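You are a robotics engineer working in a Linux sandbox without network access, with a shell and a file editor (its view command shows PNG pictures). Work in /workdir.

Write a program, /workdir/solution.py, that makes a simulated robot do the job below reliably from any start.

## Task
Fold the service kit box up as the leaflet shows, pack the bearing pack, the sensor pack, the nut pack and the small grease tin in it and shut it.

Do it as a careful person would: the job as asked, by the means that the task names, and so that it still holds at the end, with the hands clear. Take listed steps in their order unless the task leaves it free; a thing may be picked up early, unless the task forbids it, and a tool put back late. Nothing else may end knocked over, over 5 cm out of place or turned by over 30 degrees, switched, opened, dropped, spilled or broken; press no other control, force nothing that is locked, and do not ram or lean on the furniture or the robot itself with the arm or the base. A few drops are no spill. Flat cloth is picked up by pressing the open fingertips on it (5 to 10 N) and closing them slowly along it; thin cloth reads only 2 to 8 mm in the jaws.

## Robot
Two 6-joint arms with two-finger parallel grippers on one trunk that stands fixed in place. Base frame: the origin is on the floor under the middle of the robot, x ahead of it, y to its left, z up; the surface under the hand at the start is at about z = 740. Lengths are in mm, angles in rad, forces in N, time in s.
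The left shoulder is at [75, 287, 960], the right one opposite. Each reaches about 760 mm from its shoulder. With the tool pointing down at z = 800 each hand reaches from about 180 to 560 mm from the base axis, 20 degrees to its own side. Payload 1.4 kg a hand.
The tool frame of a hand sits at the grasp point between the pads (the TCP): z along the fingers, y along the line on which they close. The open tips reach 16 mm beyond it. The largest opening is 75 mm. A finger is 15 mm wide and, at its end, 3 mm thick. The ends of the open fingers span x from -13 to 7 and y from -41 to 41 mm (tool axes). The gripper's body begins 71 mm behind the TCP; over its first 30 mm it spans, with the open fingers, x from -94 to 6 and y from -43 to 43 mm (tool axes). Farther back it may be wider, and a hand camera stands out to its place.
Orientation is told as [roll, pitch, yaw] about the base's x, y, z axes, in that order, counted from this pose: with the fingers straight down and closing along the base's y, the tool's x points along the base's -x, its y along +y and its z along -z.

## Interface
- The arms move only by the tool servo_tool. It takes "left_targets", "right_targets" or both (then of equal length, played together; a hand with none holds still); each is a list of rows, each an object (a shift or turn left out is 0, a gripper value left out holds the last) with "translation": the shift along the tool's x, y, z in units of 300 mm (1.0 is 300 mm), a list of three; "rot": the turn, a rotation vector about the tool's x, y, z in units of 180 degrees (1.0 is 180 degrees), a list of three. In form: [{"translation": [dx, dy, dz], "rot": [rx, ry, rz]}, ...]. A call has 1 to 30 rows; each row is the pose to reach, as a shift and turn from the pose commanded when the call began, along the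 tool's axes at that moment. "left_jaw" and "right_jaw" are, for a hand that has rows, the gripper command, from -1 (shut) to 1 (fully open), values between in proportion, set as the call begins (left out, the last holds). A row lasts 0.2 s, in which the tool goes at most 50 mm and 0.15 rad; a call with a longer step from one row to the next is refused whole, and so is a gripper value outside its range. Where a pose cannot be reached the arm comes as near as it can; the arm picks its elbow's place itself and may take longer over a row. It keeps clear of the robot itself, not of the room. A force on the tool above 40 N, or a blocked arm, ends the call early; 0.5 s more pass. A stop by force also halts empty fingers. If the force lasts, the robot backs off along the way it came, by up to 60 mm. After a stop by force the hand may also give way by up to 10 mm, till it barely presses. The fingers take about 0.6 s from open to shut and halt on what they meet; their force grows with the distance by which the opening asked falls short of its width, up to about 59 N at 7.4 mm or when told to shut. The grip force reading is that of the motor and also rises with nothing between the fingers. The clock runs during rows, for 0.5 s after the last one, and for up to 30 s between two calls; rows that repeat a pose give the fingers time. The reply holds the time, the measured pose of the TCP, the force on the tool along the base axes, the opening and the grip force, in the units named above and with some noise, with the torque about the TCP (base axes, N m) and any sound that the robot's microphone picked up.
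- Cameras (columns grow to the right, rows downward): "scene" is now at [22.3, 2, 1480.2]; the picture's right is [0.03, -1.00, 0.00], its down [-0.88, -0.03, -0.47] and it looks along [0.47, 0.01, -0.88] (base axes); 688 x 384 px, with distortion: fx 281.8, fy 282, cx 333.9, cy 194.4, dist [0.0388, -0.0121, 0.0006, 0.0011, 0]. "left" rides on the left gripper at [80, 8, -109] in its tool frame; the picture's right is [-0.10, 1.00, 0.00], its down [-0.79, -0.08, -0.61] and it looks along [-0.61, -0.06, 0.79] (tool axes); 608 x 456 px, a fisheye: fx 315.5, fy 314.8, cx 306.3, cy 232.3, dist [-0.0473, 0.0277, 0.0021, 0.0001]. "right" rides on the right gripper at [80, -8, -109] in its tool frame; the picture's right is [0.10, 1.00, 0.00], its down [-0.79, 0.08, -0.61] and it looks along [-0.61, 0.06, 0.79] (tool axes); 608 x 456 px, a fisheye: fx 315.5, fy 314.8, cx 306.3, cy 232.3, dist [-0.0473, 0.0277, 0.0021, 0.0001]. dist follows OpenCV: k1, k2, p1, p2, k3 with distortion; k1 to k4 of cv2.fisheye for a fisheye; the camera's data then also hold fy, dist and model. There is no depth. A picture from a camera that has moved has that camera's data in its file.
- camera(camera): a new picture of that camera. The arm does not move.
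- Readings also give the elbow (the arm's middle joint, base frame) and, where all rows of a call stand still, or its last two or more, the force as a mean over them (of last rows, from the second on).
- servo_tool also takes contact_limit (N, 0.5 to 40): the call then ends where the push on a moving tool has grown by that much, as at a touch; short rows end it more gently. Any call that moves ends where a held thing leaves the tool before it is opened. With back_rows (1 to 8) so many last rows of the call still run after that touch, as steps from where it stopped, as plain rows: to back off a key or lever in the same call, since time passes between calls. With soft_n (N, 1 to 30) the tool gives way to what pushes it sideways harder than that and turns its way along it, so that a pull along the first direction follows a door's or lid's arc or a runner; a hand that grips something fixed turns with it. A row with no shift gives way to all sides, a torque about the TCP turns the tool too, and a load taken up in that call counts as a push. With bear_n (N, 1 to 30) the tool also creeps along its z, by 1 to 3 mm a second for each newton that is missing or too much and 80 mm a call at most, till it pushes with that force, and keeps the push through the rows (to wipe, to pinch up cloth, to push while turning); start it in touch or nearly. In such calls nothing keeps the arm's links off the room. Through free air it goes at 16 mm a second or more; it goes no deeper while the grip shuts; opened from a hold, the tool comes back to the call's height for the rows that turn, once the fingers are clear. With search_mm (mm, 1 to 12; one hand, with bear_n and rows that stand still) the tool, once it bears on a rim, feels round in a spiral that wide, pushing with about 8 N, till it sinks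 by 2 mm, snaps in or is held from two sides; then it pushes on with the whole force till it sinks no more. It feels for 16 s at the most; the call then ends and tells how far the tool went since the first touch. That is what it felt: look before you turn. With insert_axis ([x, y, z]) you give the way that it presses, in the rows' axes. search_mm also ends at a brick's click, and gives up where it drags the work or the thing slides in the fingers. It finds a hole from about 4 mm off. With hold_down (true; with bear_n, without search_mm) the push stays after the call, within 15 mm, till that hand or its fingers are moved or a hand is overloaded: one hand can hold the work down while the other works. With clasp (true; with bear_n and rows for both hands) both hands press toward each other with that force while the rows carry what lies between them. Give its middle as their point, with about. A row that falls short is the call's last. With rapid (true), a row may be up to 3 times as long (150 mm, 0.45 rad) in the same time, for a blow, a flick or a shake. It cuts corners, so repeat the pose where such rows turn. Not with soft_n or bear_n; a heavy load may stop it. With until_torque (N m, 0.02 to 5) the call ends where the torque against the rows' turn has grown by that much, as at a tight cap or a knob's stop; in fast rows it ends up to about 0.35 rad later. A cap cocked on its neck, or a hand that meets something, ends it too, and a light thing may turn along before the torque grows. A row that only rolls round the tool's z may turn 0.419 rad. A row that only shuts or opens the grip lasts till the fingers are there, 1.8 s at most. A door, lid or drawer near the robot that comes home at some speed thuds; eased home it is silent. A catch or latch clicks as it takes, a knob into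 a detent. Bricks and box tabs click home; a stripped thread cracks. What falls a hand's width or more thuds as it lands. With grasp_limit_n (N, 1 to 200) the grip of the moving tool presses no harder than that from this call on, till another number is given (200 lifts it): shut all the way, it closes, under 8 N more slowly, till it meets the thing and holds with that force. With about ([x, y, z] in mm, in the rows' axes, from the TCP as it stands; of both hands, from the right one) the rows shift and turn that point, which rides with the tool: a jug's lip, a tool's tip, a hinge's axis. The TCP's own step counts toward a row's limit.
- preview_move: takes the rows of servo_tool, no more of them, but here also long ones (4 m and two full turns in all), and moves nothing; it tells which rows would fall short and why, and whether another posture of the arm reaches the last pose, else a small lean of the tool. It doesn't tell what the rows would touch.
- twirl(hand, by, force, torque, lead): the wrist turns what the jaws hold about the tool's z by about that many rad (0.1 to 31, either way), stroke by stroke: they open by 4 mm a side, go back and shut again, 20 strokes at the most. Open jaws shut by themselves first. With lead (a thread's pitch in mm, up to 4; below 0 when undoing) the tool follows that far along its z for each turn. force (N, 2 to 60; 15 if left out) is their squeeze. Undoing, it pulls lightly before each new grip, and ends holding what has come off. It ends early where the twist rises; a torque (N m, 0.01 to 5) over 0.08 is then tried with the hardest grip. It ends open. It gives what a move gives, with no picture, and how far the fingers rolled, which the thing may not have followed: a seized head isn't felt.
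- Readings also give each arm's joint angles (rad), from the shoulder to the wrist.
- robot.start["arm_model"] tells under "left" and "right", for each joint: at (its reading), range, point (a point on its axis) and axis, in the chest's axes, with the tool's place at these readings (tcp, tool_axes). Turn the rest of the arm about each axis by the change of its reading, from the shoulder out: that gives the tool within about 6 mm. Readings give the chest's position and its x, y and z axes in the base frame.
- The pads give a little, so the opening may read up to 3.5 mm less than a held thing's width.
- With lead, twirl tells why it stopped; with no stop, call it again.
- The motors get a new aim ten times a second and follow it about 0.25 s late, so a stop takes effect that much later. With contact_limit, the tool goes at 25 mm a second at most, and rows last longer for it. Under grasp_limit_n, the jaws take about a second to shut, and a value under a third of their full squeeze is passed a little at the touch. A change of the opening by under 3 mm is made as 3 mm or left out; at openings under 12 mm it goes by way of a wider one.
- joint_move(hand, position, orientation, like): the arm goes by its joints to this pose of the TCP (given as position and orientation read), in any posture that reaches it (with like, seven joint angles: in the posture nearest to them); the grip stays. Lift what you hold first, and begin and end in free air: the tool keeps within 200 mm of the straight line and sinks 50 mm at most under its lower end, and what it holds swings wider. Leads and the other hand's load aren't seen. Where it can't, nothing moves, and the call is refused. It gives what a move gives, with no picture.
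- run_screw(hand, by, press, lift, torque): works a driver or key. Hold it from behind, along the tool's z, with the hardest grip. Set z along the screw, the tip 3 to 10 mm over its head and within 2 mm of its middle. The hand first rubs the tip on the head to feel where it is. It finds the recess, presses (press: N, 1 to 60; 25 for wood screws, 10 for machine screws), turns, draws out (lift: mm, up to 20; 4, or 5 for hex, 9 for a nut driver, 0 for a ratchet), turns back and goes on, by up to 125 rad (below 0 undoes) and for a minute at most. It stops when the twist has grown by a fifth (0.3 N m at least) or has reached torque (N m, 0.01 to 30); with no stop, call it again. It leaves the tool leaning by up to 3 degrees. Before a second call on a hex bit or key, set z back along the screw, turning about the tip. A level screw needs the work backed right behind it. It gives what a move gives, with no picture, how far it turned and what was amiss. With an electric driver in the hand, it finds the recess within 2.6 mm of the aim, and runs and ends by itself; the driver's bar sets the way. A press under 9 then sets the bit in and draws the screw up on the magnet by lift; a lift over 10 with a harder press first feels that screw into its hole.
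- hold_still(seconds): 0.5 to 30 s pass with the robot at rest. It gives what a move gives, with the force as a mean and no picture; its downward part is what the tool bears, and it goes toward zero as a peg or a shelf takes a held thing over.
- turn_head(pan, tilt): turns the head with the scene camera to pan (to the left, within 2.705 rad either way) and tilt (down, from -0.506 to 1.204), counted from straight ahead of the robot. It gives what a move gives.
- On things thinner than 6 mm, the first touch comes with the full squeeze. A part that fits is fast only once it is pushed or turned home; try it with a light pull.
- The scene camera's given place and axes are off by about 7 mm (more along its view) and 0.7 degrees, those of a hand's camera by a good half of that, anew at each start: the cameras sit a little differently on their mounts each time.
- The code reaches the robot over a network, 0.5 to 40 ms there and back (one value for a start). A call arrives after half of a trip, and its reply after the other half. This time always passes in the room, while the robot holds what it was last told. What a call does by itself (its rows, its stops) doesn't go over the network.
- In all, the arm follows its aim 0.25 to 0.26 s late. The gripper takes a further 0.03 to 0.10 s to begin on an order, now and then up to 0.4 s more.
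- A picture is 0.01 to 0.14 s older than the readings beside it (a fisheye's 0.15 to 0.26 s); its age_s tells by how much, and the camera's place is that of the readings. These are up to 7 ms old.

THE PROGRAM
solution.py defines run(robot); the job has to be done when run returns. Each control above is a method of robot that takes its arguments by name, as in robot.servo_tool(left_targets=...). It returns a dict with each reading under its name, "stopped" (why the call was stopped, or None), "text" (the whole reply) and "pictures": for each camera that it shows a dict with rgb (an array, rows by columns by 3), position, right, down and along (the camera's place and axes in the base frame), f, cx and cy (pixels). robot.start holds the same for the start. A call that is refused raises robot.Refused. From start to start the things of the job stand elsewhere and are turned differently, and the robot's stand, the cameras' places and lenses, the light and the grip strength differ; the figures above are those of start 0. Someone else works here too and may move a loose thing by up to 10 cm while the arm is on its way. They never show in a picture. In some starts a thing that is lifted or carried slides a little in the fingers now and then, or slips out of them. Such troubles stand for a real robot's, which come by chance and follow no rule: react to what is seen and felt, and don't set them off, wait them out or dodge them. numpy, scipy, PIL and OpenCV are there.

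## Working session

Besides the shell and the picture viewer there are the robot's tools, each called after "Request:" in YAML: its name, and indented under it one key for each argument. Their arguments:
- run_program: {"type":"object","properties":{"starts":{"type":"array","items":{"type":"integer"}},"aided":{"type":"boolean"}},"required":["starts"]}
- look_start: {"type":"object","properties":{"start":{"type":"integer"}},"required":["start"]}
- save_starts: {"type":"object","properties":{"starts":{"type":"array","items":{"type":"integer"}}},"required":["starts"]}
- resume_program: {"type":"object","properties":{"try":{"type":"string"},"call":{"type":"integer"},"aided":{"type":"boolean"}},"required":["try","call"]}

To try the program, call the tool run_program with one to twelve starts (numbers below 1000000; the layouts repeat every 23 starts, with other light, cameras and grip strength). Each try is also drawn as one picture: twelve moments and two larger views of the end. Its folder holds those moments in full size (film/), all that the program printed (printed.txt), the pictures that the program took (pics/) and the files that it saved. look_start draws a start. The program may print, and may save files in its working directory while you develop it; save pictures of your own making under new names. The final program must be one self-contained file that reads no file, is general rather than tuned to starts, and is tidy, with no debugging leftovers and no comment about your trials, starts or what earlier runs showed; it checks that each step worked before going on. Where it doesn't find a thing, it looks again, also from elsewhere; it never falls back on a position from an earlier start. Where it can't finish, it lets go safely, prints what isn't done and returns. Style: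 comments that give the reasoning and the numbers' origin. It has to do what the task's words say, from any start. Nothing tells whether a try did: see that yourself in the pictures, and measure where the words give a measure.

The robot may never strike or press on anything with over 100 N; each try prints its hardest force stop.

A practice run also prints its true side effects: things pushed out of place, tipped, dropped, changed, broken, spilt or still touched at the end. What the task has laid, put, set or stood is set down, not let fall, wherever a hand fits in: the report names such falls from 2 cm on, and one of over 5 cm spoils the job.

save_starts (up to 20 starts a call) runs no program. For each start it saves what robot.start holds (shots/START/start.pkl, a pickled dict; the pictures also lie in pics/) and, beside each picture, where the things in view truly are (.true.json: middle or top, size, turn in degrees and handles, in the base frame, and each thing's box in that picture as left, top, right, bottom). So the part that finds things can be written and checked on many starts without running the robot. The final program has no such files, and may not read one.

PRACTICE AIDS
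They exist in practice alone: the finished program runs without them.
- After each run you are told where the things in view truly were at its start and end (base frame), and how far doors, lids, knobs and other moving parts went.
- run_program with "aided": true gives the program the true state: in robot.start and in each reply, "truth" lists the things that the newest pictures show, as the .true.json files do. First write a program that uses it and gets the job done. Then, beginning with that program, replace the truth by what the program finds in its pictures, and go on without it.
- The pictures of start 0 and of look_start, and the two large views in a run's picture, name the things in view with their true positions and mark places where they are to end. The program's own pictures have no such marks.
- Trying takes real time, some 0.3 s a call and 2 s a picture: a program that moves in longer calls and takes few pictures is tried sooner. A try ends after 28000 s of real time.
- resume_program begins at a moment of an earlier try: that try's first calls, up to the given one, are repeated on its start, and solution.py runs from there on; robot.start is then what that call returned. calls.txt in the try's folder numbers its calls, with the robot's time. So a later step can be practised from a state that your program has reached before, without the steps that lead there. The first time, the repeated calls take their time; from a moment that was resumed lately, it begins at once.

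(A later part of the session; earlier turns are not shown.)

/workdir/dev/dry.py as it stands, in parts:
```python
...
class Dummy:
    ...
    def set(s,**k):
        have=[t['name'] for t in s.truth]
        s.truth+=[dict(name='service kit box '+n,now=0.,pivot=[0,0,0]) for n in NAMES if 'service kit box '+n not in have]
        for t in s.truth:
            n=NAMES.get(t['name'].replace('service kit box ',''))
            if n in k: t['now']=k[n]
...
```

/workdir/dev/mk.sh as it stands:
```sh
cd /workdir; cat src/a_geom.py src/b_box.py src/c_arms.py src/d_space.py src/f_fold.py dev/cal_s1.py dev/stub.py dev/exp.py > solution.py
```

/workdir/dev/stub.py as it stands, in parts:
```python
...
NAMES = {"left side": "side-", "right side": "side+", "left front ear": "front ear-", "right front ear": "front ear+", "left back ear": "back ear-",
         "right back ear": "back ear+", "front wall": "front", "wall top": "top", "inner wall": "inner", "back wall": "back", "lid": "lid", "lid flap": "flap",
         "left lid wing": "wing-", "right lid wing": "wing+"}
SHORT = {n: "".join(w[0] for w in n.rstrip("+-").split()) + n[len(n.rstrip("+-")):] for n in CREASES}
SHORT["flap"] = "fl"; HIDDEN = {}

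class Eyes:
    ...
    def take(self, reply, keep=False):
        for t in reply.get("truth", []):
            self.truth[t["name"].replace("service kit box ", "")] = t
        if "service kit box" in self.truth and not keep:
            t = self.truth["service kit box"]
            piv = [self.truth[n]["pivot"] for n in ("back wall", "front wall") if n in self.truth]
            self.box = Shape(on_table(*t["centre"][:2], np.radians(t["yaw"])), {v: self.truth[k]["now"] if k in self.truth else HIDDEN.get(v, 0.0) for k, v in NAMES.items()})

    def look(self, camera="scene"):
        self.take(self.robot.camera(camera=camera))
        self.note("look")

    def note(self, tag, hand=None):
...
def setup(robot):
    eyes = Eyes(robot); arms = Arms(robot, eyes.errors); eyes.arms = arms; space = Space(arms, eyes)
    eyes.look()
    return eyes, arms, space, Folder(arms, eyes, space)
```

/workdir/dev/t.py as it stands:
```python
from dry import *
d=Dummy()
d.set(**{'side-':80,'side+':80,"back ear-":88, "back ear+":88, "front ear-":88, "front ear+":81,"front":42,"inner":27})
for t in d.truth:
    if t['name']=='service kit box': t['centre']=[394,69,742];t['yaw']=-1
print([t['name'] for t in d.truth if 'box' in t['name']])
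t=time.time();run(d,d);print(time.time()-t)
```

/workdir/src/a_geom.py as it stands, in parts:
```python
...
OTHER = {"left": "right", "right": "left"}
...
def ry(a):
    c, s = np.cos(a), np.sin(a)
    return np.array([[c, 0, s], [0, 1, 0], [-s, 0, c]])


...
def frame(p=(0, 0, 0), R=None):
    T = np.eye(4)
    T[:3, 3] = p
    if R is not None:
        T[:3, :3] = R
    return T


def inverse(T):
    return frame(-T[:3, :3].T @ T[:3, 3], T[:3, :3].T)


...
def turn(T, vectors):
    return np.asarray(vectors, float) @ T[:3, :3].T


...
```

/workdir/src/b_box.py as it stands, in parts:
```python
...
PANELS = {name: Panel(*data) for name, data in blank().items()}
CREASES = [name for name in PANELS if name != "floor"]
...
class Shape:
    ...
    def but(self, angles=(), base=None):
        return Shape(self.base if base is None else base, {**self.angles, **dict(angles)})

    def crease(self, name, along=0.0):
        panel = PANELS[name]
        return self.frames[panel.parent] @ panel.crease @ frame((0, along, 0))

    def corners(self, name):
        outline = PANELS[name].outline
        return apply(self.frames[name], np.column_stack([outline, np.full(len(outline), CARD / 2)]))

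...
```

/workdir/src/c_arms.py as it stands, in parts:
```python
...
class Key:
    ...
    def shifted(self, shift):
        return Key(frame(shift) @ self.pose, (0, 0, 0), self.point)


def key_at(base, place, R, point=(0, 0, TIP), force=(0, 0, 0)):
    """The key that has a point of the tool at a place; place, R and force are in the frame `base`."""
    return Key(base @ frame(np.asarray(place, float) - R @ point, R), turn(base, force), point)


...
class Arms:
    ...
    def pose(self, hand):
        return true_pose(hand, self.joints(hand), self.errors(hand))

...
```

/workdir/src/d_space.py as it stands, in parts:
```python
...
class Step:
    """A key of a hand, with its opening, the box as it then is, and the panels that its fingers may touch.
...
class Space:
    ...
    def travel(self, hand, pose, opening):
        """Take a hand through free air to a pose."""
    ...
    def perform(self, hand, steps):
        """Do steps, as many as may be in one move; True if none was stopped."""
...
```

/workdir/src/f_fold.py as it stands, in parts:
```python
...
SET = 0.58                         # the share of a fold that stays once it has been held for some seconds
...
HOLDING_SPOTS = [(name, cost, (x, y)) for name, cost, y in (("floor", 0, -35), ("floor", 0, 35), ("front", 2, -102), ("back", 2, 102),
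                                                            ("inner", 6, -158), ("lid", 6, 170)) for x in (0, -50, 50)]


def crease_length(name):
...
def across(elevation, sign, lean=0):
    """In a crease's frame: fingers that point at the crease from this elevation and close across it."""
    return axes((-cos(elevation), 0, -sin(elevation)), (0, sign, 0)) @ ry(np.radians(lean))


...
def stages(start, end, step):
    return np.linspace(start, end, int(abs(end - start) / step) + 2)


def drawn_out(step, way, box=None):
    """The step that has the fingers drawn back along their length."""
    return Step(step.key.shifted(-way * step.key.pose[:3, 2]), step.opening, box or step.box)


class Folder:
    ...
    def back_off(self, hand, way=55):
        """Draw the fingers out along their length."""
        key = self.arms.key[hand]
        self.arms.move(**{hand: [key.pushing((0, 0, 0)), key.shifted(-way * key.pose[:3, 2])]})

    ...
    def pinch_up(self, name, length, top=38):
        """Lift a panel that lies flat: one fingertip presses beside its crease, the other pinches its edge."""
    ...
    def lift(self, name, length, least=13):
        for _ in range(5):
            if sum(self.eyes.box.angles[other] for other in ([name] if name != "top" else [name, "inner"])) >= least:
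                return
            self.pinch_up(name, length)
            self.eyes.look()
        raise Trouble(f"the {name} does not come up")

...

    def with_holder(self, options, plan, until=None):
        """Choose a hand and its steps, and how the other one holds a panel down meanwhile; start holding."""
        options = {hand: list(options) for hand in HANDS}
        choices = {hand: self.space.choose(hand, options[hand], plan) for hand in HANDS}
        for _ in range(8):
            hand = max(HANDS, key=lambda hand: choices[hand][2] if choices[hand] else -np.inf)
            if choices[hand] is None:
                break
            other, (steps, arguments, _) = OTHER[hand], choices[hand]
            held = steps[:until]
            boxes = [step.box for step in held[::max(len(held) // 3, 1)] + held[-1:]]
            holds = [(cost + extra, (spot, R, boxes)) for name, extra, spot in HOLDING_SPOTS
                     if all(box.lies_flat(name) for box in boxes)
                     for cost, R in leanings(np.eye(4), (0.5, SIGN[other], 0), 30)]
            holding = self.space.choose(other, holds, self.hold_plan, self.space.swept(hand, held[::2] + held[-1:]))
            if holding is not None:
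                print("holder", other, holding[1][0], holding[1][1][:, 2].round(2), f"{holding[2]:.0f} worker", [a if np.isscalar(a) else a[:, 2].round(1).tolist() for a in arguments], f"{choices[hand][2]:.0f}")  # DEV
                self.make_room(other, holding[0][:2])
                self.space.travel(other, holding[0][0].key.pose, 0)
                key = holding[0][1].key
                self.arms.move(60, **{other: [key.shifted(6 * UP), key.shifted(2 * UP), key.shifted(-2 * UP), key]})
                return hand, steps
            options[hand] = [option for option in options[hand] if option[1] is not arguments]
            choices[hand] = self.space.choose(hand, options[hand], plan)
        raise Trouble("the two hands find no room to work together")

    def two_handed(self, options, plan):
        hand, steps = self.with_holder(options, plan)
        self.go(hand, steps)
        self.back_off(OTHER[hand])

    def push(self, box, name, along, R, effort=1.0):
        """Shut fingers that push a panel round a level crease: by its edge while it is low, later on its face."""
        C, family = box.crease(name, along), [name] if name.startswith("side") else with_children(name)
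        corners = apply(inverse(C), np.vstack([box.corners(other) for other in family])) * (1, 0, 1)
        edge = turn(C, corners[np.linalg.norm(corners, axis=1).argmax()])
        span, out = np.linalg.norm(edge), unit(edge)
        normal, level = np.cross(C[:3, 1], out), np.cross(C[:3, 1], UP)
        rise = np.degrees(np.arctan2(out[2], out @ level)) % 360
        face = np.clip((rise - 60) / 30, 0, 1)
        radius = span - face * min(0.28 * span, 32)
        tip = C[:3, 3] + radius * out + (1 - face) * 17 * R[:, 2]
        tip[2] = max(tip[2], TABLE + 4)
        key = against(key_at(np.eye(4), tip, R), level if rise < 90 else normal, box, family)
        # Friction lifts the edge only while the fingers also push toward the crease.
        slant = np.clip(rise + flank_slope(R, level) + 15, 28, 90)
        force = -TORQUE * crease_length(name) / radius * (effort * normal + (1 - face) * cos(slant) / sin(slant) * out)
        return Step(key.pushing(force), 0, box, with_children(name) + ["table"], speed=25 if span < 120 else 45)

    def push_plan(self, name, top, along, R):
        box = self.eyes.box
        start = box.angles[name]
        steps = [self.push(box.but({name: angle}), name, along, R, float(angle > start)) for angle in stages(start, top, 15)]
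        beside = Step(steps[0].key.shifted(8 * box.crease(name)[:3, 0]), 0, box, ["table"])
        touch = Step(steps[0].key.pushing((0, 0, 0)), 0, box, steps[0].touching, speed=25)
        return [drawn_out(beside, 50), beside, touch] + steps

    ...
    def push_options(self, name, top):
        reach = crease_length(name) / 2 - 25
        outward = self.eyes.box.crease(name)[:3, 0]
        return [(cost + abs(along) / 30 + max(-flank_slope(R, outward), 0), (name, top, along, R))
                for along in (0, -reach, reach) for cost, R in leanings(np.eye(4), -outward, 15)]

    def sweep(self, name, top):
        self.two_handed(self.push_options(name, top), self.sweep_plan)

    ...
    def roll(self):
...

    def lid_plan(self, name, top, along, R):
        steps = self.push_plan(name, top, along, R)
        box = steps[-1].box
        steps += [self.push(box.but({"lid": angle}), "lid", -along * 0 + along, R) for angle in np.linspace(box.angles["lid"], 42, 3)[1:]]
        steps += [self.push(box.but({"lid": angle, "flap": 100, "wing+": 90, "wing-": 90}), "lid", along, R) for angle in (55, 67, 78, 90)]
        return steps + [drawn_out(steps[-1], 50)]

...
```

```bash
cd /workdir; python3 - <<'E'
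s=open('src/f_fold.py').read()
s=s.replace('''("inner", 6, -158), ("lid", 6, 170)) for x in (0, -50, 50)]
''','''("inner", 6, -158), ("lid", 6, 170)) for x in (0, -50, 50)]
LID_SPOTS = [("lid", cost, (x, y)) for cost, y in ((0, 190), (3, 160)) for x in (0, -40, 40)]
''')
s=s.replace("def with_holder(self, options, plan, until=None):","def with_holder(self, options, plan, until=None, spots=HOLDING_SPOTS):")
s=s.replace("for name, extra, spot in HOLDING_SPOTS","for name, extra, spot in spots")
s=s.replace('''    def two_handed(self, options, plan):
        hand, steps = self.with_holder(options, plan)''','''    def two_handed(self, options, plan, spots=HOLDING_SPOTS):
        hand, steps = self.with_holder(options, plan, None, spots)''')
s=s.replace("self.two_handed(self.push_options(name, top), self.sweep_plan)",'self.two_handed(self.push_options(name, top), self.sweep_plan, LID_SPOTS if PANELS[name].parent == "lid" else HOLDING_SPOTS)')
s=s.replace("-along * 0 + along","along")
open('src/f_fold.py','w').write(s)
E
cat > dev/exp.py <<'E'
HIDDEN.update({"side+": 80, "side-": 80})
def run(robot, d=None):
    eyes, arms, space, f = setup(robot)
    def did(**k):
        if d: d.set(**k)
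        eyes.look()
    f.roll(); HIDDEN.update({"side+": 90, "side-": 90}); did(front=90, top=90, inner=90, **{"side+": 90, "side-": 90})
    for n, top in (("wing-", 152), ("wing+", 152), ("flap", 155)):
        if d: f.pinch_up(n, 43); did(**{n: 17})
        f.lift(n, 43)
        f.sweep(n, top); did(**{n: 88})
E
sh dev/mk.sh; cd dev; python3 t.py 2>&1 | grep -v "^seat" | tail -30 | cut -c1-200
```

```text
['service kit box', 'service kit box inside', 'service kit box left side', 'service kit box left front ear', 'service kit box left back ear', 'service kit box front wall', 'service kit box wall top', 
look 0s 394,69,-1,0| s-=80 s+=80 fe-=88 fe+=81 be-=88 be+=88 f=42 i=27
holder left (0, 102) [ 0.2 -0.4 -0.9] 42 worker [40, -1] 10
look 48s 394,69,-1,0| s-=90 s+=90 fe-=88 fe+=81 be-=88 be+=88 f=90 t=90 i=90
pinch left ['wing-', '43', '0', '-1', '0', '38']
held 75s 394,69,-1,0| s-=90 s+=90 fe-=88 fe+=81 be-=88 be+=88 f=90 t=90 i=90 | l [-17.1 176.3 -66. ] want [-82.  199.    1.5] rot [ -7.9 -15.8  -2.2] F [-0.4 -1.  -0.7] w 0.0 0.1
look 79s 394,69,-1,0| s-=90 s+=90 fe-=88 fe+=81 be-=88 be+=88 f=90 t=90 i=90 w-=17
holder right (40, 160) [ 0.   0.7 -0.7] 8 worker ['wing-', 152, 0, [0.0, 0.0, -1.0]] 18
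held 117s 394,69,-1,0| s-=90 s+=90 fe-=88 fe+=81 be-=88 be+=88 f=90 t=90 i=90 w-=17 | l [-40.2 201.7  15.5] want [-61.1 199.   18. ] rot [ 1.  -3.7  0.8] F [-0.4 -1.  -0.7] w 0.0 0.1
look 122s 394,69,-1,0| s-=90 s+=90 fe-=88 fe+=81 be-=88 be+=88 f=90 t=90 i=90 w-=88
pinch left ['wing+', '43', '0', '1', '0', '38']
held 160s 394,69,-1,0| s-=90 s+=90 fe-=88 fe+=81 be-=88 be+=88 f=90 t=90 i=90 w-=88 | l [-72.  207.4 -80.2] want [ 82.  199.    1.5] rot [-1.3 31.4  0.6] F [-0.4 -1.  -0.7] w 0.0 0.1
look 164s 394,69,-1,0| s-=90 s+=90 fe-=88 fe+=81 be-=88 be+=88 f=90 t=90 i=90 w-=88 w+=17
holder right (-40, 160) [ 0.2  0.4 -0.9] 31 worker ['wing+', 152, 0, [0.0, 0.0, -1.0]] 17
held 199s 394,69,-1,0| s-=90 s+=90 fe-=88 fe+=81 be-=88 be+=88 f=90 t=90 i=90 w-=88 w+=17 | l [ 29.4 202.3   5.5] want [ 61.1 199.   18. ] rot [ 0.8  6.1 -0.9] F [-0.4 -1.  -0.7] w 0.0 0.1
look 204s 394,69,-1,0| s-=90 s+=90 fe-=88 fe+=81 be-=88 be+=88 f=90 t=90 i=90 w-=88 w+=88
pinch left ['flap', '43', '52.0', '1', '0', '38']
held 239s 394,69,-1,0| s-=90 s+=90 fe-=88 fe+=81 be-=88 be+=88 f=90 t=90 i=90 w-=88 w+=88 | l [-45.1 221.9 -50.8] want [-52.  265.4   1.5] rot [-13.1  -4.2   4.9] F [-0.4 -1.  -0.7] w 0.0 0.1
look 244s 394,69,-1,0| s-=90 s+=90 fe-=88 fe+=81 be-=88 be+=88 f=90 t=90 i=90 fl=17 w-=88 w+=88
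holder right (-40, 160) [ 0.   0.5 -0.9] 17 worker ['flap', 155, 0, [-0.1, -0.2, -1.0]] 29
held 276s 394,69,-1,0| s-=90 s+=90 fe-=88 fe+=81 be-=88 be+=88 f=90 t=90 i=90 fl=17 w-=88 w+=88 | l [ -8.7 234.8   3.1] want [ -0.  243.5  17. ] rot [-0.7  1.8 -0.3] F [-0.4 -1.  -0.7] w 0.0 0.1
look 281s 394,69,-1,0| s-=90 s+=90 fe-=88 fe+=81 be-=88 be+=88 f=90 t=90 i=90 fl=88 w-=88 w+=88
34.799309730529785
```

```bash
cd /workdir; python3 - <<'E'
s=open('dev/stub.py').read()
s=s.replace('''        self.take(self.robot.camera(camera=camera))
''','''        seen = set()
        for camera in ("scene", "left", "right"):
            r = self.robot.camera(camera=camera); self.take(r)
            seen |= {t["name"].replace("service kit box ", "") for t in r["truth"]}
            if all(n in seen for n in NAMES if NAMES[n] in WATCH): break
''')
s=s.replace("HIDDEN = {}","HIDDEN = {}; WATCH = []")
open('dev/stub.py','w').write(s)
s=open('dev/exp.py').read()
s=s.replace("        if d: f.pinch_up(n, 43)","        WATCH[:] = [n]\n        if d: f.pinch_up(n, 43)")
open('dev/exp.py','w').write(s)
E
sh dev/mk.sh; cat dev/exp.py
```

```text
HIDDEN.update({"side+": 80, "side-": 80})
def run(robot, d=None):
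    eyes, arms, space, f = setup(robot)
    def did(**k):
        if d: d.set(**k)
        eyes.look()
    f.roll(); HIDDEN.update({"side+": 90, "side-": 90}); did(front=90, top=90, inner=90, **{"side+": 90, "side-": 90})
    for n, top in (("wing-", 152), ("wing+", 152), ("flap", 155)):
        WATCH[:] = [n]
        if d: f.pinch_up(n, 43); did(**{n: 17})
        f.lift(n, 43)
        f.sweep(n, top); did(**{n: 88})
```

Request:
resume_program:
  try: "039_start1"
  call: 127
  aided: true

```text
start 1: the program ran to its end; ended at 820 s after 103 calls; force stops 0; side effects: none; picture: runs/047_start1/film.png
truly, at the start (base frame, mm): service kit box middle [389.0, 69.0, 741.0], turned -3.0 degrees; bearing pack middle [422.0, -259.0, 749.0], turned 171.0 degrees; service kit box inside top [389.0, 71.0, 743.0], turned -3.0 degrees; sensor pack middle [522.0, -142.0, 749.0], turned 13.0 degrees; nut pack middle [259.0, -225.0, 749.0], turned 166.0 degrees; small grease tin middle [281.0, -153.0, 749.0], turned -7.0 degrees; service kit box left side middle [272.0, 75.0, 741.0], turned to 0.0 degrees (shut 90.0, open 0.0); service kit box left front ear middle [267.0, -28.0, 741.0], turned to -0.0 degrees (shut 90.0, open 0.0); service kit box left back ear middle [277.0, 176.0, 741.0], turned to 0.0 degrees (shut 90.0, open 0.0); service kit box front wall middle [384.0, -33.0, 741.0], turned to -0.0 degrees (shut 90.0, open 0.0); service kit box wall top middle [383.0, -62.0, 741.0], turned to -0.0 degrees (shut 90.0, open 0.0); service kit box back wall middle [394.0, 171.0, 741.0], turned to -0.0 degrees (shut 90.0, open 0.0); service kit box inner wall middle [382.0, -90.0, 741.0], turned to -0.0 degrees (shut 90.0, open 0.0);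 service kit box left lid wing middle [292.0, 276.0, 741.0], turned to 0.0 degrees (shut 90.0, open 0.0); service kit box right side middle [506.0, 64.0, 741.0], turned to 0.0 degrees (shut 90.0, open 0.0); service kit box right front ear middle [501.0, -39.0, 741.0], turned to -0.0 degrees (shut 90.0, open 0.0)
truly, at the end (base frame, mm): service kit box middle [393.0, 67.0, 742.0], turned -1.0 degrees; bearing pack middle [422.0, -259.0, 749.0], turned 171.0 degrees; service kit box inside top [393.0, 69.0, 743.0], turned -1.0 degrees; sensor pack middle [522.0, -142.0, 749.0], turned 13.0 degrees; nut pack middle [259.0, -225.0, 749.0], turned 166.0 degrees; small grease tin middle [281.0, -153.0, 749.0], turned -7.0 degrees; service kit box left back ear middle [331.0, 142.0, 768.0], turned to 87.6 degrees (shut 90.0, open 0.0); service kit box back wall middle [395.0, 169.0, 742.0], turned to -0.0 degrees (shut 90.0, open 0.0); service kit box lid flap middle [398.0, 333.0, 762.0], turned to 101.0 degrees (shut 90.0, open 0.0); service kit box left lid wing middle [311.0, 271.0, 761.0], turned to 92.5 degrees (shut 90.0, open 0.0); service kit box lid middle [397.0, 266.0, 741.0], turned to 0.0 degrees (shut 90.0, open 0.0); service kit box left side middle [301.0, 68.0, 767.0], turned to 88.8 degrees (shut 90.0, open 0.0); service kit box right back ear middle [458.0, 141.0, 768.0], turned to 86.9 degrees (shut 90.0, open 0.0); service kit box right lid wing middle [503.0, 268.0, 744.0], turned to 8.6 degrees (shut 90.0, open 0.0); service kit box right side middle [485.0, 65.0, 767.0], turned to 88.8 degrees (shut 90.0, open 0.0); service kit box left front ear middle [330.0, -6.0, 768.0], turned to 89.6 degrees (shut 90.0, open 0.0)
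truly, parts that move: service kit box left side turns from 90 (shut) to 0 (open) degrees: 0 at the start, 0 to 88.9 on the way, 88.8 at the end; service kit box left front ear turns from 90 (shut) to 0 (open) degrees: -0 at the start, -0 to 96.1 on the way, 89.6 at the end; service kit box left back ear turns from 90 (shut) to 0 (open) degrees: 0 at the start, 0 to 87.7 on the way, 87.6 at the end; service kit box front wall turns from 90 (shut) to 0 (open) degrees: -0 at the start, -0 to 91.4 on the way, 89.5 at the end; service kit box wall top turns from 90 (shut) to 0 (open) degrees: -0 at the start, -0 to 80.6 on the way, 79.2 at the end; service kit box back wall turns from 90 (shut) to 0 (open) degrees: -0 at the start, -0.1 to 0.2 on the way, -0 at the end; service kit box inner wall turns from 90 (shut) to 0 (open) degrees: -0 at the start, -0 to 125 on the way, 99.9 at the end; service kit box left lid wing turns from 90 (shut) to 0 (open) degrees: 0 at the start, 0 to 155.1 on the way, 92.5 at the end
3.2] w 0.0 9.9
look 517s 394,68,-2,0| s-=89 fe-=90 fe+=90 be-=88 be+=87 f=90 t=79 i=100
pinch left ['wing-', '43', '0', '-1', '0', '38']
held 546s 394,68,-2,0| s-=89 fe-=90 fe+=90 be-=88 be+=87 f=90 t=79 i=100 | l [-68.8 201.  -12.8] want [-82.  199.    1.5] rot [-0.1 -3.3 -1.3] F [ 0.2  0.  22.2] w 0.0 38.0
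look 551s 394,68,-2,0| s-=89 fe-=90 fe+=90 be-=88 be+=87 f=90 t=79 i=100 w-=2
pinch left ['wing-', '43', '0', '-1', '0', '38']
held 580s 395,68,-2,0| s-=89 fe-=90 fe+=90 be-=88 be+=87 f=90 t=79 i=100 w-=43 | l [-82.4 201.6  -1.1] want [-82.  199.    1.5] rot [ 0.9  0.1 -0.4] F [-0.4  0.8 26.6] w 39.4 11.8
look 584s 395,68,-2,0| s-=89 fe-=90 fe+=90 be-=88 be+=87 f=90 t=79 i=100 w-=22
holder right (40, 160) [ 0.   0.7 -0.7] 8 worker ['wing-', 152, 0, [0.0, 0.0, -1.0]] 17
held 635s 395,69,-2,0| s-=89 s+=89 fe-=90 fe+=90 be-=88 be+=87 f=90 t=79 i=100 w-=155 | l [-62.3 201.6  15.7] want [-61.1 199.   18.1] rot [0.9 0.1 0.3] F [-2.2 -0.5  4. ] w 0.0 0.0
look 640s 395,69,-2,0| s-=89 s+=89 fe-=90 fe+=90 be-=88 be+=87 f=90 t=79 i=100 w-=92
pinch left ['wing+', '43', '0', '1', '0', '38']
held 680s 395,69,-2,0| s-=89 s+=89 fe-=90 fe+=90 be-=88 be+=87 f=90 t=79 i=100 w-=92 w+=41 | l [ 72.7 197.7  -7.4] want [ 82.  199.    1.5] rot [-0.5  2.   0. ] F [ 3.3 -0.6 21.2] w 40.3 6.4
look 684s 394,69,-1,0| s-=89 s+=89 fe-=90 fe+=90 be-=88 be+=87 f=90 t=79 i=100 w-=92 w+=20
holder right (-40, 160) [ 0.2  0.4 -0.9] 27 worker ['wing+', 152, np.float64(40.150000000000006), [0.0, 0.0, -1.0]] 17
held 733s 394,69,-1,0| s-=89 s+=89 fe-=90 fe+=90 be-=88 be+=87 f=90 t=79 i=100 w-=92 w+=9 | l [ 29.4 237.8   4.7] want [ 61.6 239.2  19.2] rot [-0.   6.5  0.9] F [0.9 0.1 0. ] w 0.6 0.0
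look 738s 393,68,-1,0| s-=89 s+=89 fe-=90 fe+=90 be-=88 be+=87 f=90 t=79 i=100 w-=92 w+=9
pinch left ['flap', '43', '0', '1', '0', '38']
held 772s 393,69,-1,0| s-=89 s+=89 fe-=90 fe+=90 be-=88 be+=87 f=90 t=79 i=100 fl=43 w-=92 w+=9 | l [ -5.3 265.6  -0.4] want [  0.  265.4   1.5] rot [-0.1  0.6  0.9] F [-0.1  1.8 25. ] w 41.1 6.9
look 777s 393,67,-1,0| s-=89 s+=89 fe-=90 fe+=90 be-=88 be+=87 f=90 t=79 i=100 fl=21 w-=92 w+=9
holder right (-40, 160) [ 0.2  0.4 -0.9] 36 worker ['flap', 155, 0, [-0.1, -0.2, -1.0]] 28
held 815s 393,67,-1,0| s-=89 s+=89 fe-=90 fe+=90 be-=88 be+=87 f=90 t=79 i=100 fl=169 w-=92 w+=9 | l [ -6.3 239.7   9.5] want [  0.  243.4  16.8] rot [-0.6  1.2  0.2] F [-0.2  1.1  2.7] w 0.0 46.0
look 820s 393,67,-1,0| s-=89 s+=89 fe-=90 fe+=90 be-=88 be+=87 f=90 t=79 i=100 fl=101 w-=92 w+=9
```

```bash
cd /workdir; head -12 runs/047_start1/printed.txt | cut -c1-230; tail -4 runs/047_start1/calls.txt; grep -c . runs/047_start1/calls.txt
```

```text
look 441s 394,69,-1,0| fe-=87 fe+=84 be-=88 be+=87 f=42 i=27
holder left (0, 102) [ 0.2 -0.4 -0.9] 42 worker [40, -1] 10
heard click, click
seat 25 476s 394,69,-1,0| s-=89 fe-=90 fe+=90 be-=88 be+=87 f=90 t=81 i=100 | r [ 68.8 -72.1  56.2] want [ 69.1 -73.2  54.1] rot [-1.3 -0.9 -0. ] F [-0.8  0.8 27.2] w 9.4 5.7
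look 484s 394,69,-1,0| s-=89 fe-=90 fe+=90 be-=88 be+=87 f=90 t=79 i=100
pinch left ['wing-', '43', '0', '-1', '0', '38']
held 513s 393,69,-1,0| s-=89 fe-=90 fe+=90 be-=88 be+=87 f=90 t=79 i=100 | l [-67.2 199.6 -12.4] want [-82.  199.    1.5] rot [-0.4 -4.  -1. ] F [ 0.5 -1.4 23.2] w 0.0 9.9
look 517s 394,68,-2,0| s-=89 fe-=90 fe+=90 be-=88 be+=87 f=90 t=79 i=100
pinch left ['wing-', '43', '0', '-1', '0', '38']
held 546s 394,68,-2,0| s-=89 fe-=90 fe+=90 be-=88 be+=87 f=90 t=79 i=100 | l [-68.8 201.  -12.8] want [-82.  199.    1.5] rot [-0.1 -3.3 -1.3] F [ 0.2  0.  22.2] w 0.0 38.0
look 551s 394,68,-2,0| s-=89 fe-=90 fe+=90 be-=88 be+=87 f=90 t=79 i=100 w-=2
pinch left ['wing-', '43', '0', '-1', '0', '38']
227 815.1 s hold_still
228 818.0 s servo_tool
229 820.5 s servo_tool
230 820.5 s camera
230
```

View /workdir/runs/047_start1/film.png

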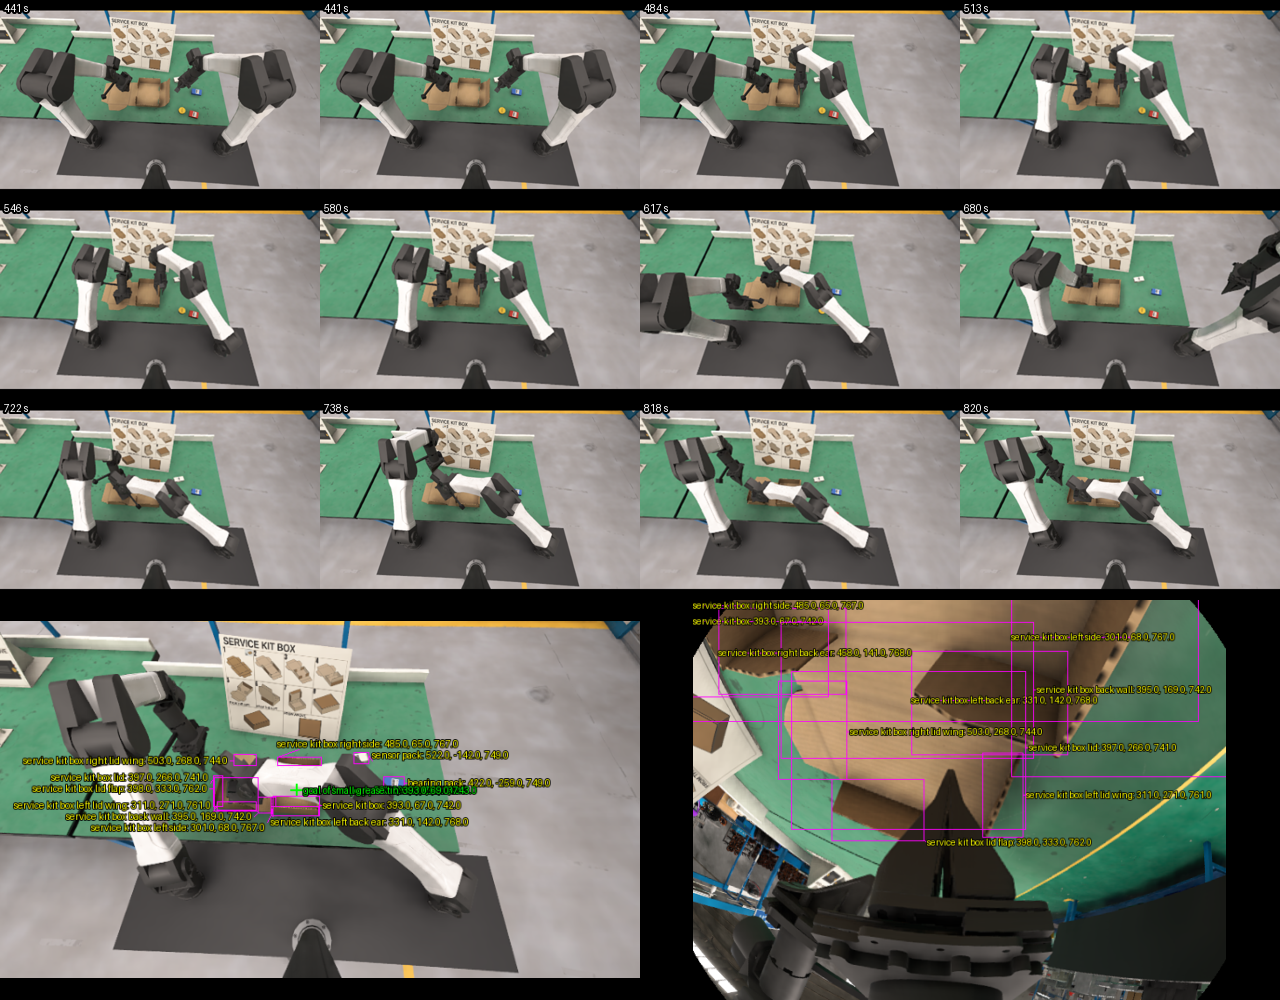

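```bash
cd /workdir; grep -n "camera" runs/047_start1/calls.txt | tr '\n' ';'; cat > dev/exp.py <<'E'
HIDDEN.update({"side+": 90, "side-": 90, "front": 90, "top": 80, "inner": 100, "front ear+": 90, "front ear-": 90, "back ear+": 87, "back ear-": 87})
def run(robot, d=None):
    WATCH[:] = ["wing+"]
    eyes, arms, space, f = setup(robot)
    hand, steps = f.with_holder(f.push_options("wing+", 152), f.sweep_plan, None, LID_SPOTS)
    print(turn(inverse(eyes.box.base), steps[3].key.pose[:3, :3].T))
    space.travel(hand, steps[0].key.pose, 0)
    for st in steps[1:7]:
        space.perform(hand, [st]); eyes.note(f"{st.box.angles['wing+']:.0f} {turn(inverse(eyes.box.base), st.key.force)}", hand)
    robot.camera(camera="right")
    space.perform(hand, steps[7:]); f.back_off(OTHER[hand]); eyes.look()
E
sh dev/mk.sh
```

```text
1:1 0.0 s camera;12:12 34.0 s camera;22:22 76.5 s camera;23:23 76.5 s camera;33:33 113.0 s camera;34:34 113.0 s camera;45:45 156.9 s camera;57:57 197.4 s camera;69:69 237.8 s camera;81:81 284.2 s camera;93:93 324.2 s camera;94:94 324.2 s camera;105:105 361.2 s camera;115:115 396.1 s camera;127:127 441.4 s camera;128:128 441.4 s camera;147:147 484.0 s camera;157:157 517.1 s camera;167:167 550.6 s camera;177:177 584.4 s camera;187:187 640.5 s camera;199:199 684.4 s camera;209:209 738.2 s camera;220:220 776.6 s camera;230:230 820.5 s camera;
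```

Request:
resume_program:
  try: "047_start1"
  call: 199
  aided: true

```text
start 1: the program ran to its end; ended at 742 s after 17 calls; force stops 0; side effects: none; picture: runs/048_start1/film.png
truly, at the start (base frame, mm): service kit box middle [389.0, 69.0, 741.0], turned -3.0 degrees; bearing pack middle [422.0, -259.0, 749.0], turned 171.0 degrees; service kit box inside top [389.0, 71.0, 743.0], turned -3.0 degrees; sensor pack middle [522.0, -142.0, 749.0], turned 13.0 degrees; nut pack middle [259.0, -225.0, 749.0], turned 166.0 degrees; small grease tin middle [281.0, -153.0, 749.0], turned -7.0 degrees; service kit box left side middle [272.0, 75.0, 741.0], turned to 0.0 degrees (shut 90.0, open 0.0); service kit box left front ear middle [267.0, -28.0, 741.0], turned to -0.0 degrees (shut 90.0, open 0.0); service kit box left back ear middle [277.0, 176.0, 741.0], turned to 0.0 degrees (shut 90.0, open 0.0); service kit box front wall middle [384.0, -33.0, 741.0], turned to -0.0 degrees (shut 90.0, open 0.0); service kit box wall top middle [383.0, -62.0, 741.0], turned to -0.0 degrees (shut 90.0, open 0.0); service kit box back wall middle [394.0, 171.0, 741.0], turned to -0.0 degrees (shut 90.0, open 0.0); service kit box inner wall middle [382.0, -90.0, 741.0], turned to -0.0 degrees (shut 90.0, open 0.0); service kit box left lid wing middle [292.0, 276.0, 741.0], turned to 0.0 degrees (shut 90.0, open 0.0); service kit box right side middle [506.0, 64.0, 741.0], turned to 0.0 degrees (shut 90.0, open 0.0); service kit box right front ear middle [501.0, -39.0, 741.0], turned to -0.0 degrees (shut 90.0, open 0.0)
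truly, at the end (base frame, mm): service kit box middle [394.0, 69.0, 742.0], turned -1.0 degrees; bearing pack middle [422.0, -259.0, 749.0], turned 171.0 degrees; service kit box inside top [394.0, 70.0, 743.0], turned -1.0 degrees; nut pack middle [259.0, -225.0, 749.0], turned 166.0 degrees; small grease tin middle [281.0, -153.0, 749.0], turned -7.0 degrees; service kit box left back ear middle [331.0, 144.0, 768.0], turned to 87.6 degrees (shut 90.0, open 0.0); service kit box back wall middle [395.0, 171.0, 742.0], turned to -0.0 degrees (shut 90.0, open 0.0); service kit box left lid wing middle [311.0, 273.0, 761.0], turned to 92.5 degrees (shut 90.0, open 0.0); service kit box right lid wing middle [481.0, 270.0, 761.0], turned to 97.7 degrees (shut 90.0, open 0.0); service kit box lid middle [397.0, 268.0, 741.0], turned to 0.0 degrees (shut 90.0, open 0.0); service kit box left side middle [301.0, 70.0, 767.0], turned to 88.8 degrees (shut 90.0, open 0.0); service kit box right back ear middle [458.0, 142.0, 768.0], turned to 86.9 degrees (shut 90.0, open 0.0); service kit box lid flap middle [398.0, 360.0, 742.0], turned to 0.1 degrees (shut 90.0, open 0.0); service kit box right side middle [486.0, 67.0, 767.0], turned to 88.8 degrees (shut 90.0, open 0.0); service kit box left front ear middle [330.0, -4.0, 768.0], turned to 89.6 degrees (shut 90.0, open 0.0); service kit box inner wall middle [392.0, -1.0, 769.0], turned to 99.9 degrees (shut 90.0, open 0.0)
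truly, parts that move: service kit box left side turns from 90 (shut) to 0 (open) degrees: 0 at the start, 0 to 88.9 on the way, 88.8 at the end; service kit box left front ear turns from 90 (shut) to 0 (open) degrees: -0 at the start, -0 to 96.1 on the way, 89.6 at the end; service kit box left back ear turns from 90 (shut) to 0 (open) degrees: 0 at the start, 0 to 87.7 on the way, 87.6 at the end; service kit box front wall turns from 90 (shut) to 0 (open) degrees: -0 at the start, -0 to 91.4 on the way, 89.5 at the end; service kit box wall top turns from 90 (shut) to 0 (open) degrees: -0 at the start, -0 to 80.6 on the way, 79.2 at the end; service kit box back wall turns from 90 (shut) to 0 (open) degrees: -0 at the start, -0.1 to 0.2 on the way, -0 at the end; service kit box inner wall turns from 90 (shut) to 0 (open) degrees: -0 at the start, -0 to 125 on the way, 99.9 at the end; service kit box left lid wing turns from 90 (shut) to 0 (open) degrees: 0 at the start, 0 to 155.1 on the way, 92.5 at the end
look 684s 394,69,-1,0| s-=89 s+=89 fe+=90 be-=88 be+=87 w-=92 w+=20
holder right (-40, 160) [ 0.2  0.4 -0.9] 27 worker ['wing+', 152, np.float64(40.150000000000006), [0.0, 0.0, -1.0]] 17
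[[-0.7  0.7  0. ]
 [ 0.7  0.7  0. ]
 [ 0.   0.  -1. ]]
20 [0. 0. 0.] 716s 394,69,-1,0| s-=89 s+=89 fe+=90 be-=88 be+=87 i=100 w-=92 w+=18 | l [136.5 236.4   1.3] want [141.2 239.2   4. ] rot [-0.1  0.6 -0.1] F [-2.8  1.   1.1] w 0.3 0.2
20 [0. 0. 0.] 718s 394,69,-1,0| s-=89 s+=89 fe+=90 be-=88 be+=87 i=100 w-=92 w+=20 | l [135.9 236.7   3.5] want [133.2 239.2   4. ] rot [-0.1 -0.7 -0.2] F [ 5.  -1.  -0.7] w 0.3 0.1
20 [-6.4 -0.  -2.3] 719s 394,69,-1,0| s-=89 s+=89 fe+=90 be-=88 be+=87 i=100 w-=92 w+=22 | l [132.1 236.7   2.9] want [133.2 239.2   4. ] rot [-0.3 -0.1 -0.1] F [ 8.1 -1.   3.2] w 0.0 0.1
35 [-5.4  0.   0.9] 720s 394,69,-1,0| s-=89 s+=89 fe+=90 be-=88 be+=87 i=100 w-=92 w+=34 | l [128.4 236.8  11.9] want [130.3 239.2   8.7] rot [-0.2 -0.  -0.1] F [5.9 0.1 0.9] w 0.2 0.0
49 [-4.4  0.   0.7] 721s 394,69,-1,0| s-=89 s+=89 fe+=90 be-=88 be+=87 i=100 w-=92 w+=45 | l [123.6 236.6  18.4] want [123.  239.2  16.8] rot [-0.3 -0.7 -0.2] F [ 5.8 -0.3 -0.7] w 0.2 0.1
64 [-4.   0.   0.8] 722s 394,69,-1,0| s-=89 s+=89 fe+=90 be-=88 be+=87 i=100 w-=92 w+=57 | l [116.7 237.   24.7] want [114.1 239.2  23.6] rot [-0.3 -0.4 -0.1] F [ 5.7  0.3 -0.5] w 0.2 0.0
held 736s 394,69,-1,0| s-=89 s+=89 fe+=90 be-=88 be+=87 i=100 w-=92 w+=163 | l [ 57.1 236.5  12.9] want [ 61.6 239.2  19.2] rot [-0.8  0.5  0.4] F [ 2.3 -0.3  1.4] w 0.2 0.1
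look 742s 394,69,-1,0| s-=89 s+=89 fe-=90 fe+=90 be-=88 be+=87 i=100 w-=92 w+=98
```

```bash
cd /workdir; python3 - <<'E'
s=open('src/f_fold.py').read()
s=s.replace("steps[0].key.shifted(8 * box.crease(name)[:3, 0])","steps[0].key.shifted(17 * box.crease(name)[:3, 0])")
s=s.replace('''    def lid_plan(self''','''    def hoist_plan(self, top, along, sign, lean):
        """Fingers that take the standing flap by its faces and lift the lid by it."""
        box = self.eyes.box

        def step(back, bend, opening, **manner):
            shape = box.but({"back": back, "lid": box.angles["lid"] + bend})
            fold = frame(R=ry(-np.radians(box.angles["flap"])))
            key = key_at(shape.crease("flap", along) @ fold, (18, 0, 0), across(-bend, sign, lean))
            return Step(key, opening, shape, ["flap"], **manner)

        start = box.angles["back"]
        steps = [step(start, 0, 30)] + [step(back, min(back - start, 10), 3, grip=30) for back in stages(start, top, 12)]
        steps[-1].hold = 8
        steps += [step(SET * top, 0, 3, grip=30), step(SET * top, 0, 30)]
        return [drawn_out(steps[0], 45)] + steps + [drawn_out(steps[-1], 45)]

    def hoist(self):
        options = [(abs(along) / 10 + abs(lean) / 3 + (36 - top), (top, along, sign, lean))
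                   for top in (36, 28) for along in (0, -30, 30) for sign in (1, -1) for lean in (0, -15, 15, -30, 30)]
        self.two_handed(options, self.hoist_plan)

    def lid_plan(self''')
open('src/f_fold.py','w').write(s)
E
cat > dev/exp.py <<'E'
HIDDEN.update({"side+": 90, "side-": 90, "front": 90, "top": 80, "inner": 100, "front ear+": 90, "front ear-": 90, "back ear+": 87, "back ear-": 87, "wing-": 92, "wing+": 98})
def run(robot, d=None):
    WATCH[:] = ["flap"]
    eyes, arms, space, f = setup(robot)
    def did(**k):
        if d: d.set(**k)
        eyes.look()
    if d: f.pinch_up("flap", 43); did(flap=20)
    f.lift("flap", 43)
    f.sweep("flap", 143); did(flap=92)
    f.hoist(); did(back=20)
    f.sweep("back", 88); did(back=52)
E
sh dev/mk.sh; cd dev; cat > t.py <<'E'
from dry import *
d=Dummy()
d.set(**{**dict.fromkeys(CREASES,0),**HIDDEN})
for t in d.truth:
    if t['name']=='service kit box': t['centre']=[394,69,742];t['yaw']=-1
t=time.time();run(d,d);print(time.time()-t)
E
python3 t.py 2>&1 | cut -c1-200
```

```text
look 0s 394,69,-1,0| s-=90 s+=90 fe-=90 fe+=90 be-=87 be+=87 f=90 t=80 i=100 w-=92 w+=98
pinch left ['flap', '43', '52.0', '1', '0', '38']
held 28s 394,69,-1,0| s-=90 s+=90 fe-=90 fe+=90 be-=87 be+=87 f=90 t=80 i=100 w-=92 w+=98 | l [-45.1 221.9 -50.8] want [-52.  265.4   1.5] rot [-13.1  -4.2   4.9] F [-0.4 -1.  -0.7] w 0.0 0.1
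look 32s 394,69,-1,0| s-=90 s+=90 fe-=90 fe+=90 be-=87 be+=87 f=90 t=80 i=100 fl=20 w-=92 w+=98
holder right (-40, 160) [ 0.2  0.4 -0.9] 36 worker ['flap', 143, 0, [-0.1, -0.2, -1.0]] 37
held 62s 394,69,-1,0| s-=90 s+=90 fe-=90 fe+=90 be-=87 be+=87 f=90 t=80 i=100 fl=20 w-=92 w+=98 | l [ -2.9 228.5   9.6] want [ -0.  247.3  22.3] rot [-3.3  0.6  0.3] F [-0.4 -1.  -0.7] w 0.0 0.1
look 67s 394,69,-1,0| s-=90 s+=90 fe-=90 fe+=90 be-=87 be+=87 f=90 t=80 i=100 fl=92 w-=92 w+=98
holder right (50, 35) [ 0.2  0.4 -0.9] 34 worker [36, 30, 1, 0] 33
held 90s 394,69,-1,0| s-=90 s+=90 fe-=90 fe+=90 be-=87 be+=87 f=90 t=80 i=100 fl=92 w-=92 w+=98 | l [-29.3 202.7 145.6] want [-30.  203.7 146.2] rot [ 0.4  0.1 -0. ] F [-0.4 -1.  -0.7] w 0.0 0.1
look 97s 394,69,-1,0| s-=90 s+=90 fe-=90 fe+=90 be-=87 be+=87 f=90 t=80 i=100 b=20 fl=92 w-=92 w+=98
holder right (0, 35) [ 0.2  0.4 -0.9] 30 worker ['back', 88, 0, [0.1, -0.2, -1.0]] 36
held 127s 394,69,-1,0| s-=90 s+=90 fe-=90 fe+=90 be-=87 be+=87 f=90 t=80 i=100 b=20 fl=92 w-=92 w+=98 | l [  2.8  78.9 171. ] want [  0.   87.  171.2] rot [-1.2 -0.2 -0.1] F [-0.4 -1.  -0.7] w 0.0 0.1
look 133s 394,69,-1,0| s-=90 s+=90 fe-=90 fe+=90 be-=87 be+=87 f=90 t=80 i=100 b=52 fl=92 w-=92 w+=98
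12.311999320983887
```

```bash
cd /workdir; python3 - <<'E'
s=open('src/f_fold.py').read()
s=s.replace('''np.vstack([box.corners(other) for other in family])) * (1, 0, 1)''','''np.vstack([box.corners(other) for other in family if other == name or box.angles[other] < 50])) * (1, 0, 1)''')
open('src/f_fold.py','w').write(s)
E
sh dev/mk.sh; cd dev; python3 t.py 2>&1 | tail -4| cut -c1-200; tail -1 ../runs/048_start1/calls.txt
```

```text
holder right (0, 35) [ 0.2  0.4 -0.9] 30 worker ['back', 88, 0, [0.1, -0.2, -1.0]] 37
held 129s 394,69,-1,0| s-=90 s+=90 fe-=90 fe+=90 be-=87 be+=87 f=90 t=80 i=100 b=20 fl=92 w-=92 w+=98 | l [  3.4  81.5 165.4] want [  0.2  89.3 164.1] rot [-1.3 -0.4 -0.2] F [-0.4 -1.  -0.7] w 0.0 0.1
look 135s 394,69,-1,0| s-=90 s+=90 fe-=90 fe+=90 be-=87 be+=87 f=90 t=80 i=100 b=52 fl=92 w-=92 w+=98
11.997860431671143
216 741.9 s camera
```

Request:
resume_program:
  try: "048_start1"
  call: 216
  aided: true

```text
start 1: the program ran to its end; ended at 901 s after 45 calls; force stops 0; side effects: none; picture: runs/049_start1/film.png
truly, at the start (base frame, mm): service kit box middle [389.0, 69.0, 741.0], turned -3.0 degrees; bearing pack middle [422.0, -259.0, 749.0], turned 171.0 degrees; service kit box inside top [389.0, 71.0, 743.0], turned -3.0 degrees; sensor pack middle [522.0, -142.0, 749.0], turned 13.0 degrees; nut pack middle [259.0, -225.0, 749.0], turned 166.0 degrees; small grease tin middle [281.0, -153.0, 749.0], turned -7.0 degrees; service kit box left side middle [272.0, 75.0, 741.0], turned to 0.0 degrees (shut 90.0, open 0.0); service kit box left front ear middle [267.0, -28.0, 741.0], turned to -0.0 degrees (shut 90.0, open 0.0); service kit box left back ear middle [277.0, 176.0, 741.0], turned to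 0.0 degrees (shut 90.0, open 0.0); service kit box front wall middle [384.0, -33.0, 741.0], turned to -0.0 degrees (shut 90.0, open 0.0); service kit box wall top middle [383.0, -62.0, 741.0], turned to -0.0 degrees (shut 90.0, open 0.0); service kit box back wall middle [394.0, 171.0, 741.0], turned to -0.0 degrees (shut 90.0, open 0.0); service kit box inner wall middle [382.0, -90.0, 741.0], turned to -0.0 degrees (shut 90.0, open 0.0); service kit box left lid wing middle [292.0, 276.0, 741.0], turned to 0.0 degrees (shut 90.0, open 0.0); service kit box right side middle [506.0, 64.0, 741.0], turned to 0.0 degrees (shut 90.0, open 0.0); service kit box right front ear middle [501.0, -39.0, 741.0], turned to -0.0 degrees (shut 90.0, open 0.0)
truly, at the end (base frame, mm): service kit box middle [393.0, 68.0, 741.0], turned -1.0 degrees; bearing pack middle [422.0, -259.0, 749.0], turned 171.0 degrees; service kit box inside top [393.0, 69.0, 743.0], turned -1.0 degrees; sensor pack middle [522.0, -142.0, 749.0], turned 13.0 degrees; nut pack middle [259.0, -225.0, 749.0], turned 166.0 degrees; small grease tin middle [281.0, -153.0, 749.0], turned -7.0 degrees; service kit box wall top middle [392.0, -6.0, 793.0], turned to 79.1 degrees (shut 90.0, open 0.0); service kit box inner wall middle [392.0, -2.0, 769.0], turned to 99.9 degrees (shut 90.0, open 0.0); service kit box left side middle [301.0, 69.0, 767.0], turned to 88.7 degrees (shut 90.0, open 0.0); service kit box front wall middle [392.0, -9.0, 767.0], turned to 89.5 degrees (shut 90.0, open 0.0); service kit box left back ear middle [331.0, 143.0, 768.0], turned to 87.6 degrees (shut 90.0, open 0.0); service kit box left front ear middle [329.0, -5.0, 768.0], turned to 89.6 degrees (shut 90.0, open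 0.0); service kit box right back ear middle [458.0, 142.0, 768.0], turned to 86.9 degrees (shut 90.0, open 0.0); service kit box right side middle [485.0, 66.0, 767.0], turned to 88.7 degrees (shut 90.0, open 0.0); service kit box back wall middle [395.0, 170.0, 746.0], turned to 10.8 degrees (shut 90.0, open 0.0); service kit box lid flap middle [397.0, 331.0, 796.0], turned to 91.1 degrees (shut 90.0, open 0.0)
truly, parts that move: service kit box left side turns from 90 (shut) to 0 (open) degrees: 0 at the start, 0 to 88.8 on the way, 88.7 at the end; service kit box left front ear turns from 90 (shut) to 0 (open) degrees: -0 at the start, -0 to 89.6 on the way, 89.6 at the end; service kit box left back ear turns from 90 (shut) to 0 (open) degrees: 0 at the start, 0 to 87.6 on the way, 87.6 at the end; service kit box front wall turns from 90 (shut) to 0 (open) degrees: -0 at the start, -0 to 89.5 on the way, 89.5 at the end; service kit box wall top turns from 90 (shut) to 0 (open) degrees: -0 at the start, -0 to 79.2 on the way, 79.1 at the end; service kit box back wall turns from 90 (shut) to 0 (open) degrees: -0 at the start, -0 to 35.1 on the way, 10.8 at the end; service kit box inner wall turns from 90 (shut) to 0 (open) degrees: -0 at the start, -0 to 99.9 on the way, 99.9 at the end; service kit box left lid wing turns from 90 (shut) to 0 (open) degrees: 0 at the start, 0 to 92.5 on the way, 92.5 at the end
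look 742s 394,69,-1,0| s-=89 s+=89 fe-=90 be-=88 be+=87 w-=92 w+=98
pinch left ['flap', '43', '52.0', '1', '0', '38']
held 777s 394,69,-1,0| s-=89 s+=89 fe-=90 be-=88 be+=87 fl=43 w-=92 w+=98 | l [-51.6 265.5   0.4] want [-52.  265.4   1.5] rot [-0.6 -0.4  0.5] F [-0.3  3.1 22.9] w 40.6 6.3
look 781s 394,69,-1,0| s-=89 s+=89 fe-=90 be-=88 be+=87 fl=21 w-=92 w+=98
holder right (-40, 160) [ 0.2  0.4 -0.9] 36 worker ['flap', 143, 0, [-0.1, -0.2, -1.0]] 37
held 818s 394,68,-1,0| s-=89 s+=89 fe-=90 be-=88 be+=87 i=100 fl=153 w-=92 w+=98 | l [ -1.1 236.8  20.3] want [ -0.  247.3  22.3] rot [-2.1  0.2  0.1] F [1.  0.8 1.7] w 0.0 16.7
look 824s 394,68,-1,0| s-=89 s+=89 fe-=90 be-=88 be+=87 i=100 fl=91 w-=92 w+=98
holder right (50, 35) [ 0.2  0.4 -0.9] 36 worker [36, 30, 1, 0] 34
held 849s 393,68,-1,0| s-=89 s+=89 fe-=90 be-=88 be+=87 f=90 t=79 i=100 b=35 l=12 fl=81 w-=92 w+=98 | l [-33.5 205.3 148.8] want [-30.  203.9 146.4] rot [0.7 0.3 0.3] F [-1.3  1.5 -0.9] w 2.2 30.1
look 856s 393,68,-1,0| s-=89 s+=89 fe-=90 be-=88 be+=87 f=90 t=79 i=100 b=11 l=12 fl=89 w-=92 w+=98
holder right (0, 35) [ 0.2  0.4 -0.9] 33 worker ['back', 88, 0, [0.1, -0.2, -1.0]] 37
held 894s 393,68,-1,0| s-=89 s+=89 fe-=90 be-=88 be+=87 f=90 t=79 i=100 b=11 fl=89 w-=92 w+=98 | l [  0.4  58.8 166.4] want [  0.   65.6 162.2] rot [-1.2 -0.7 -0.5] F [-1.6  0.5 -0.2] w 0.0 25.5
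look 901s 393,68,-1,0| s-=89 s+=89 fe-=90 be-=88 be+=87 f=90 t=79 i=100 b=11 fl=91 w-=92 w+=98
```

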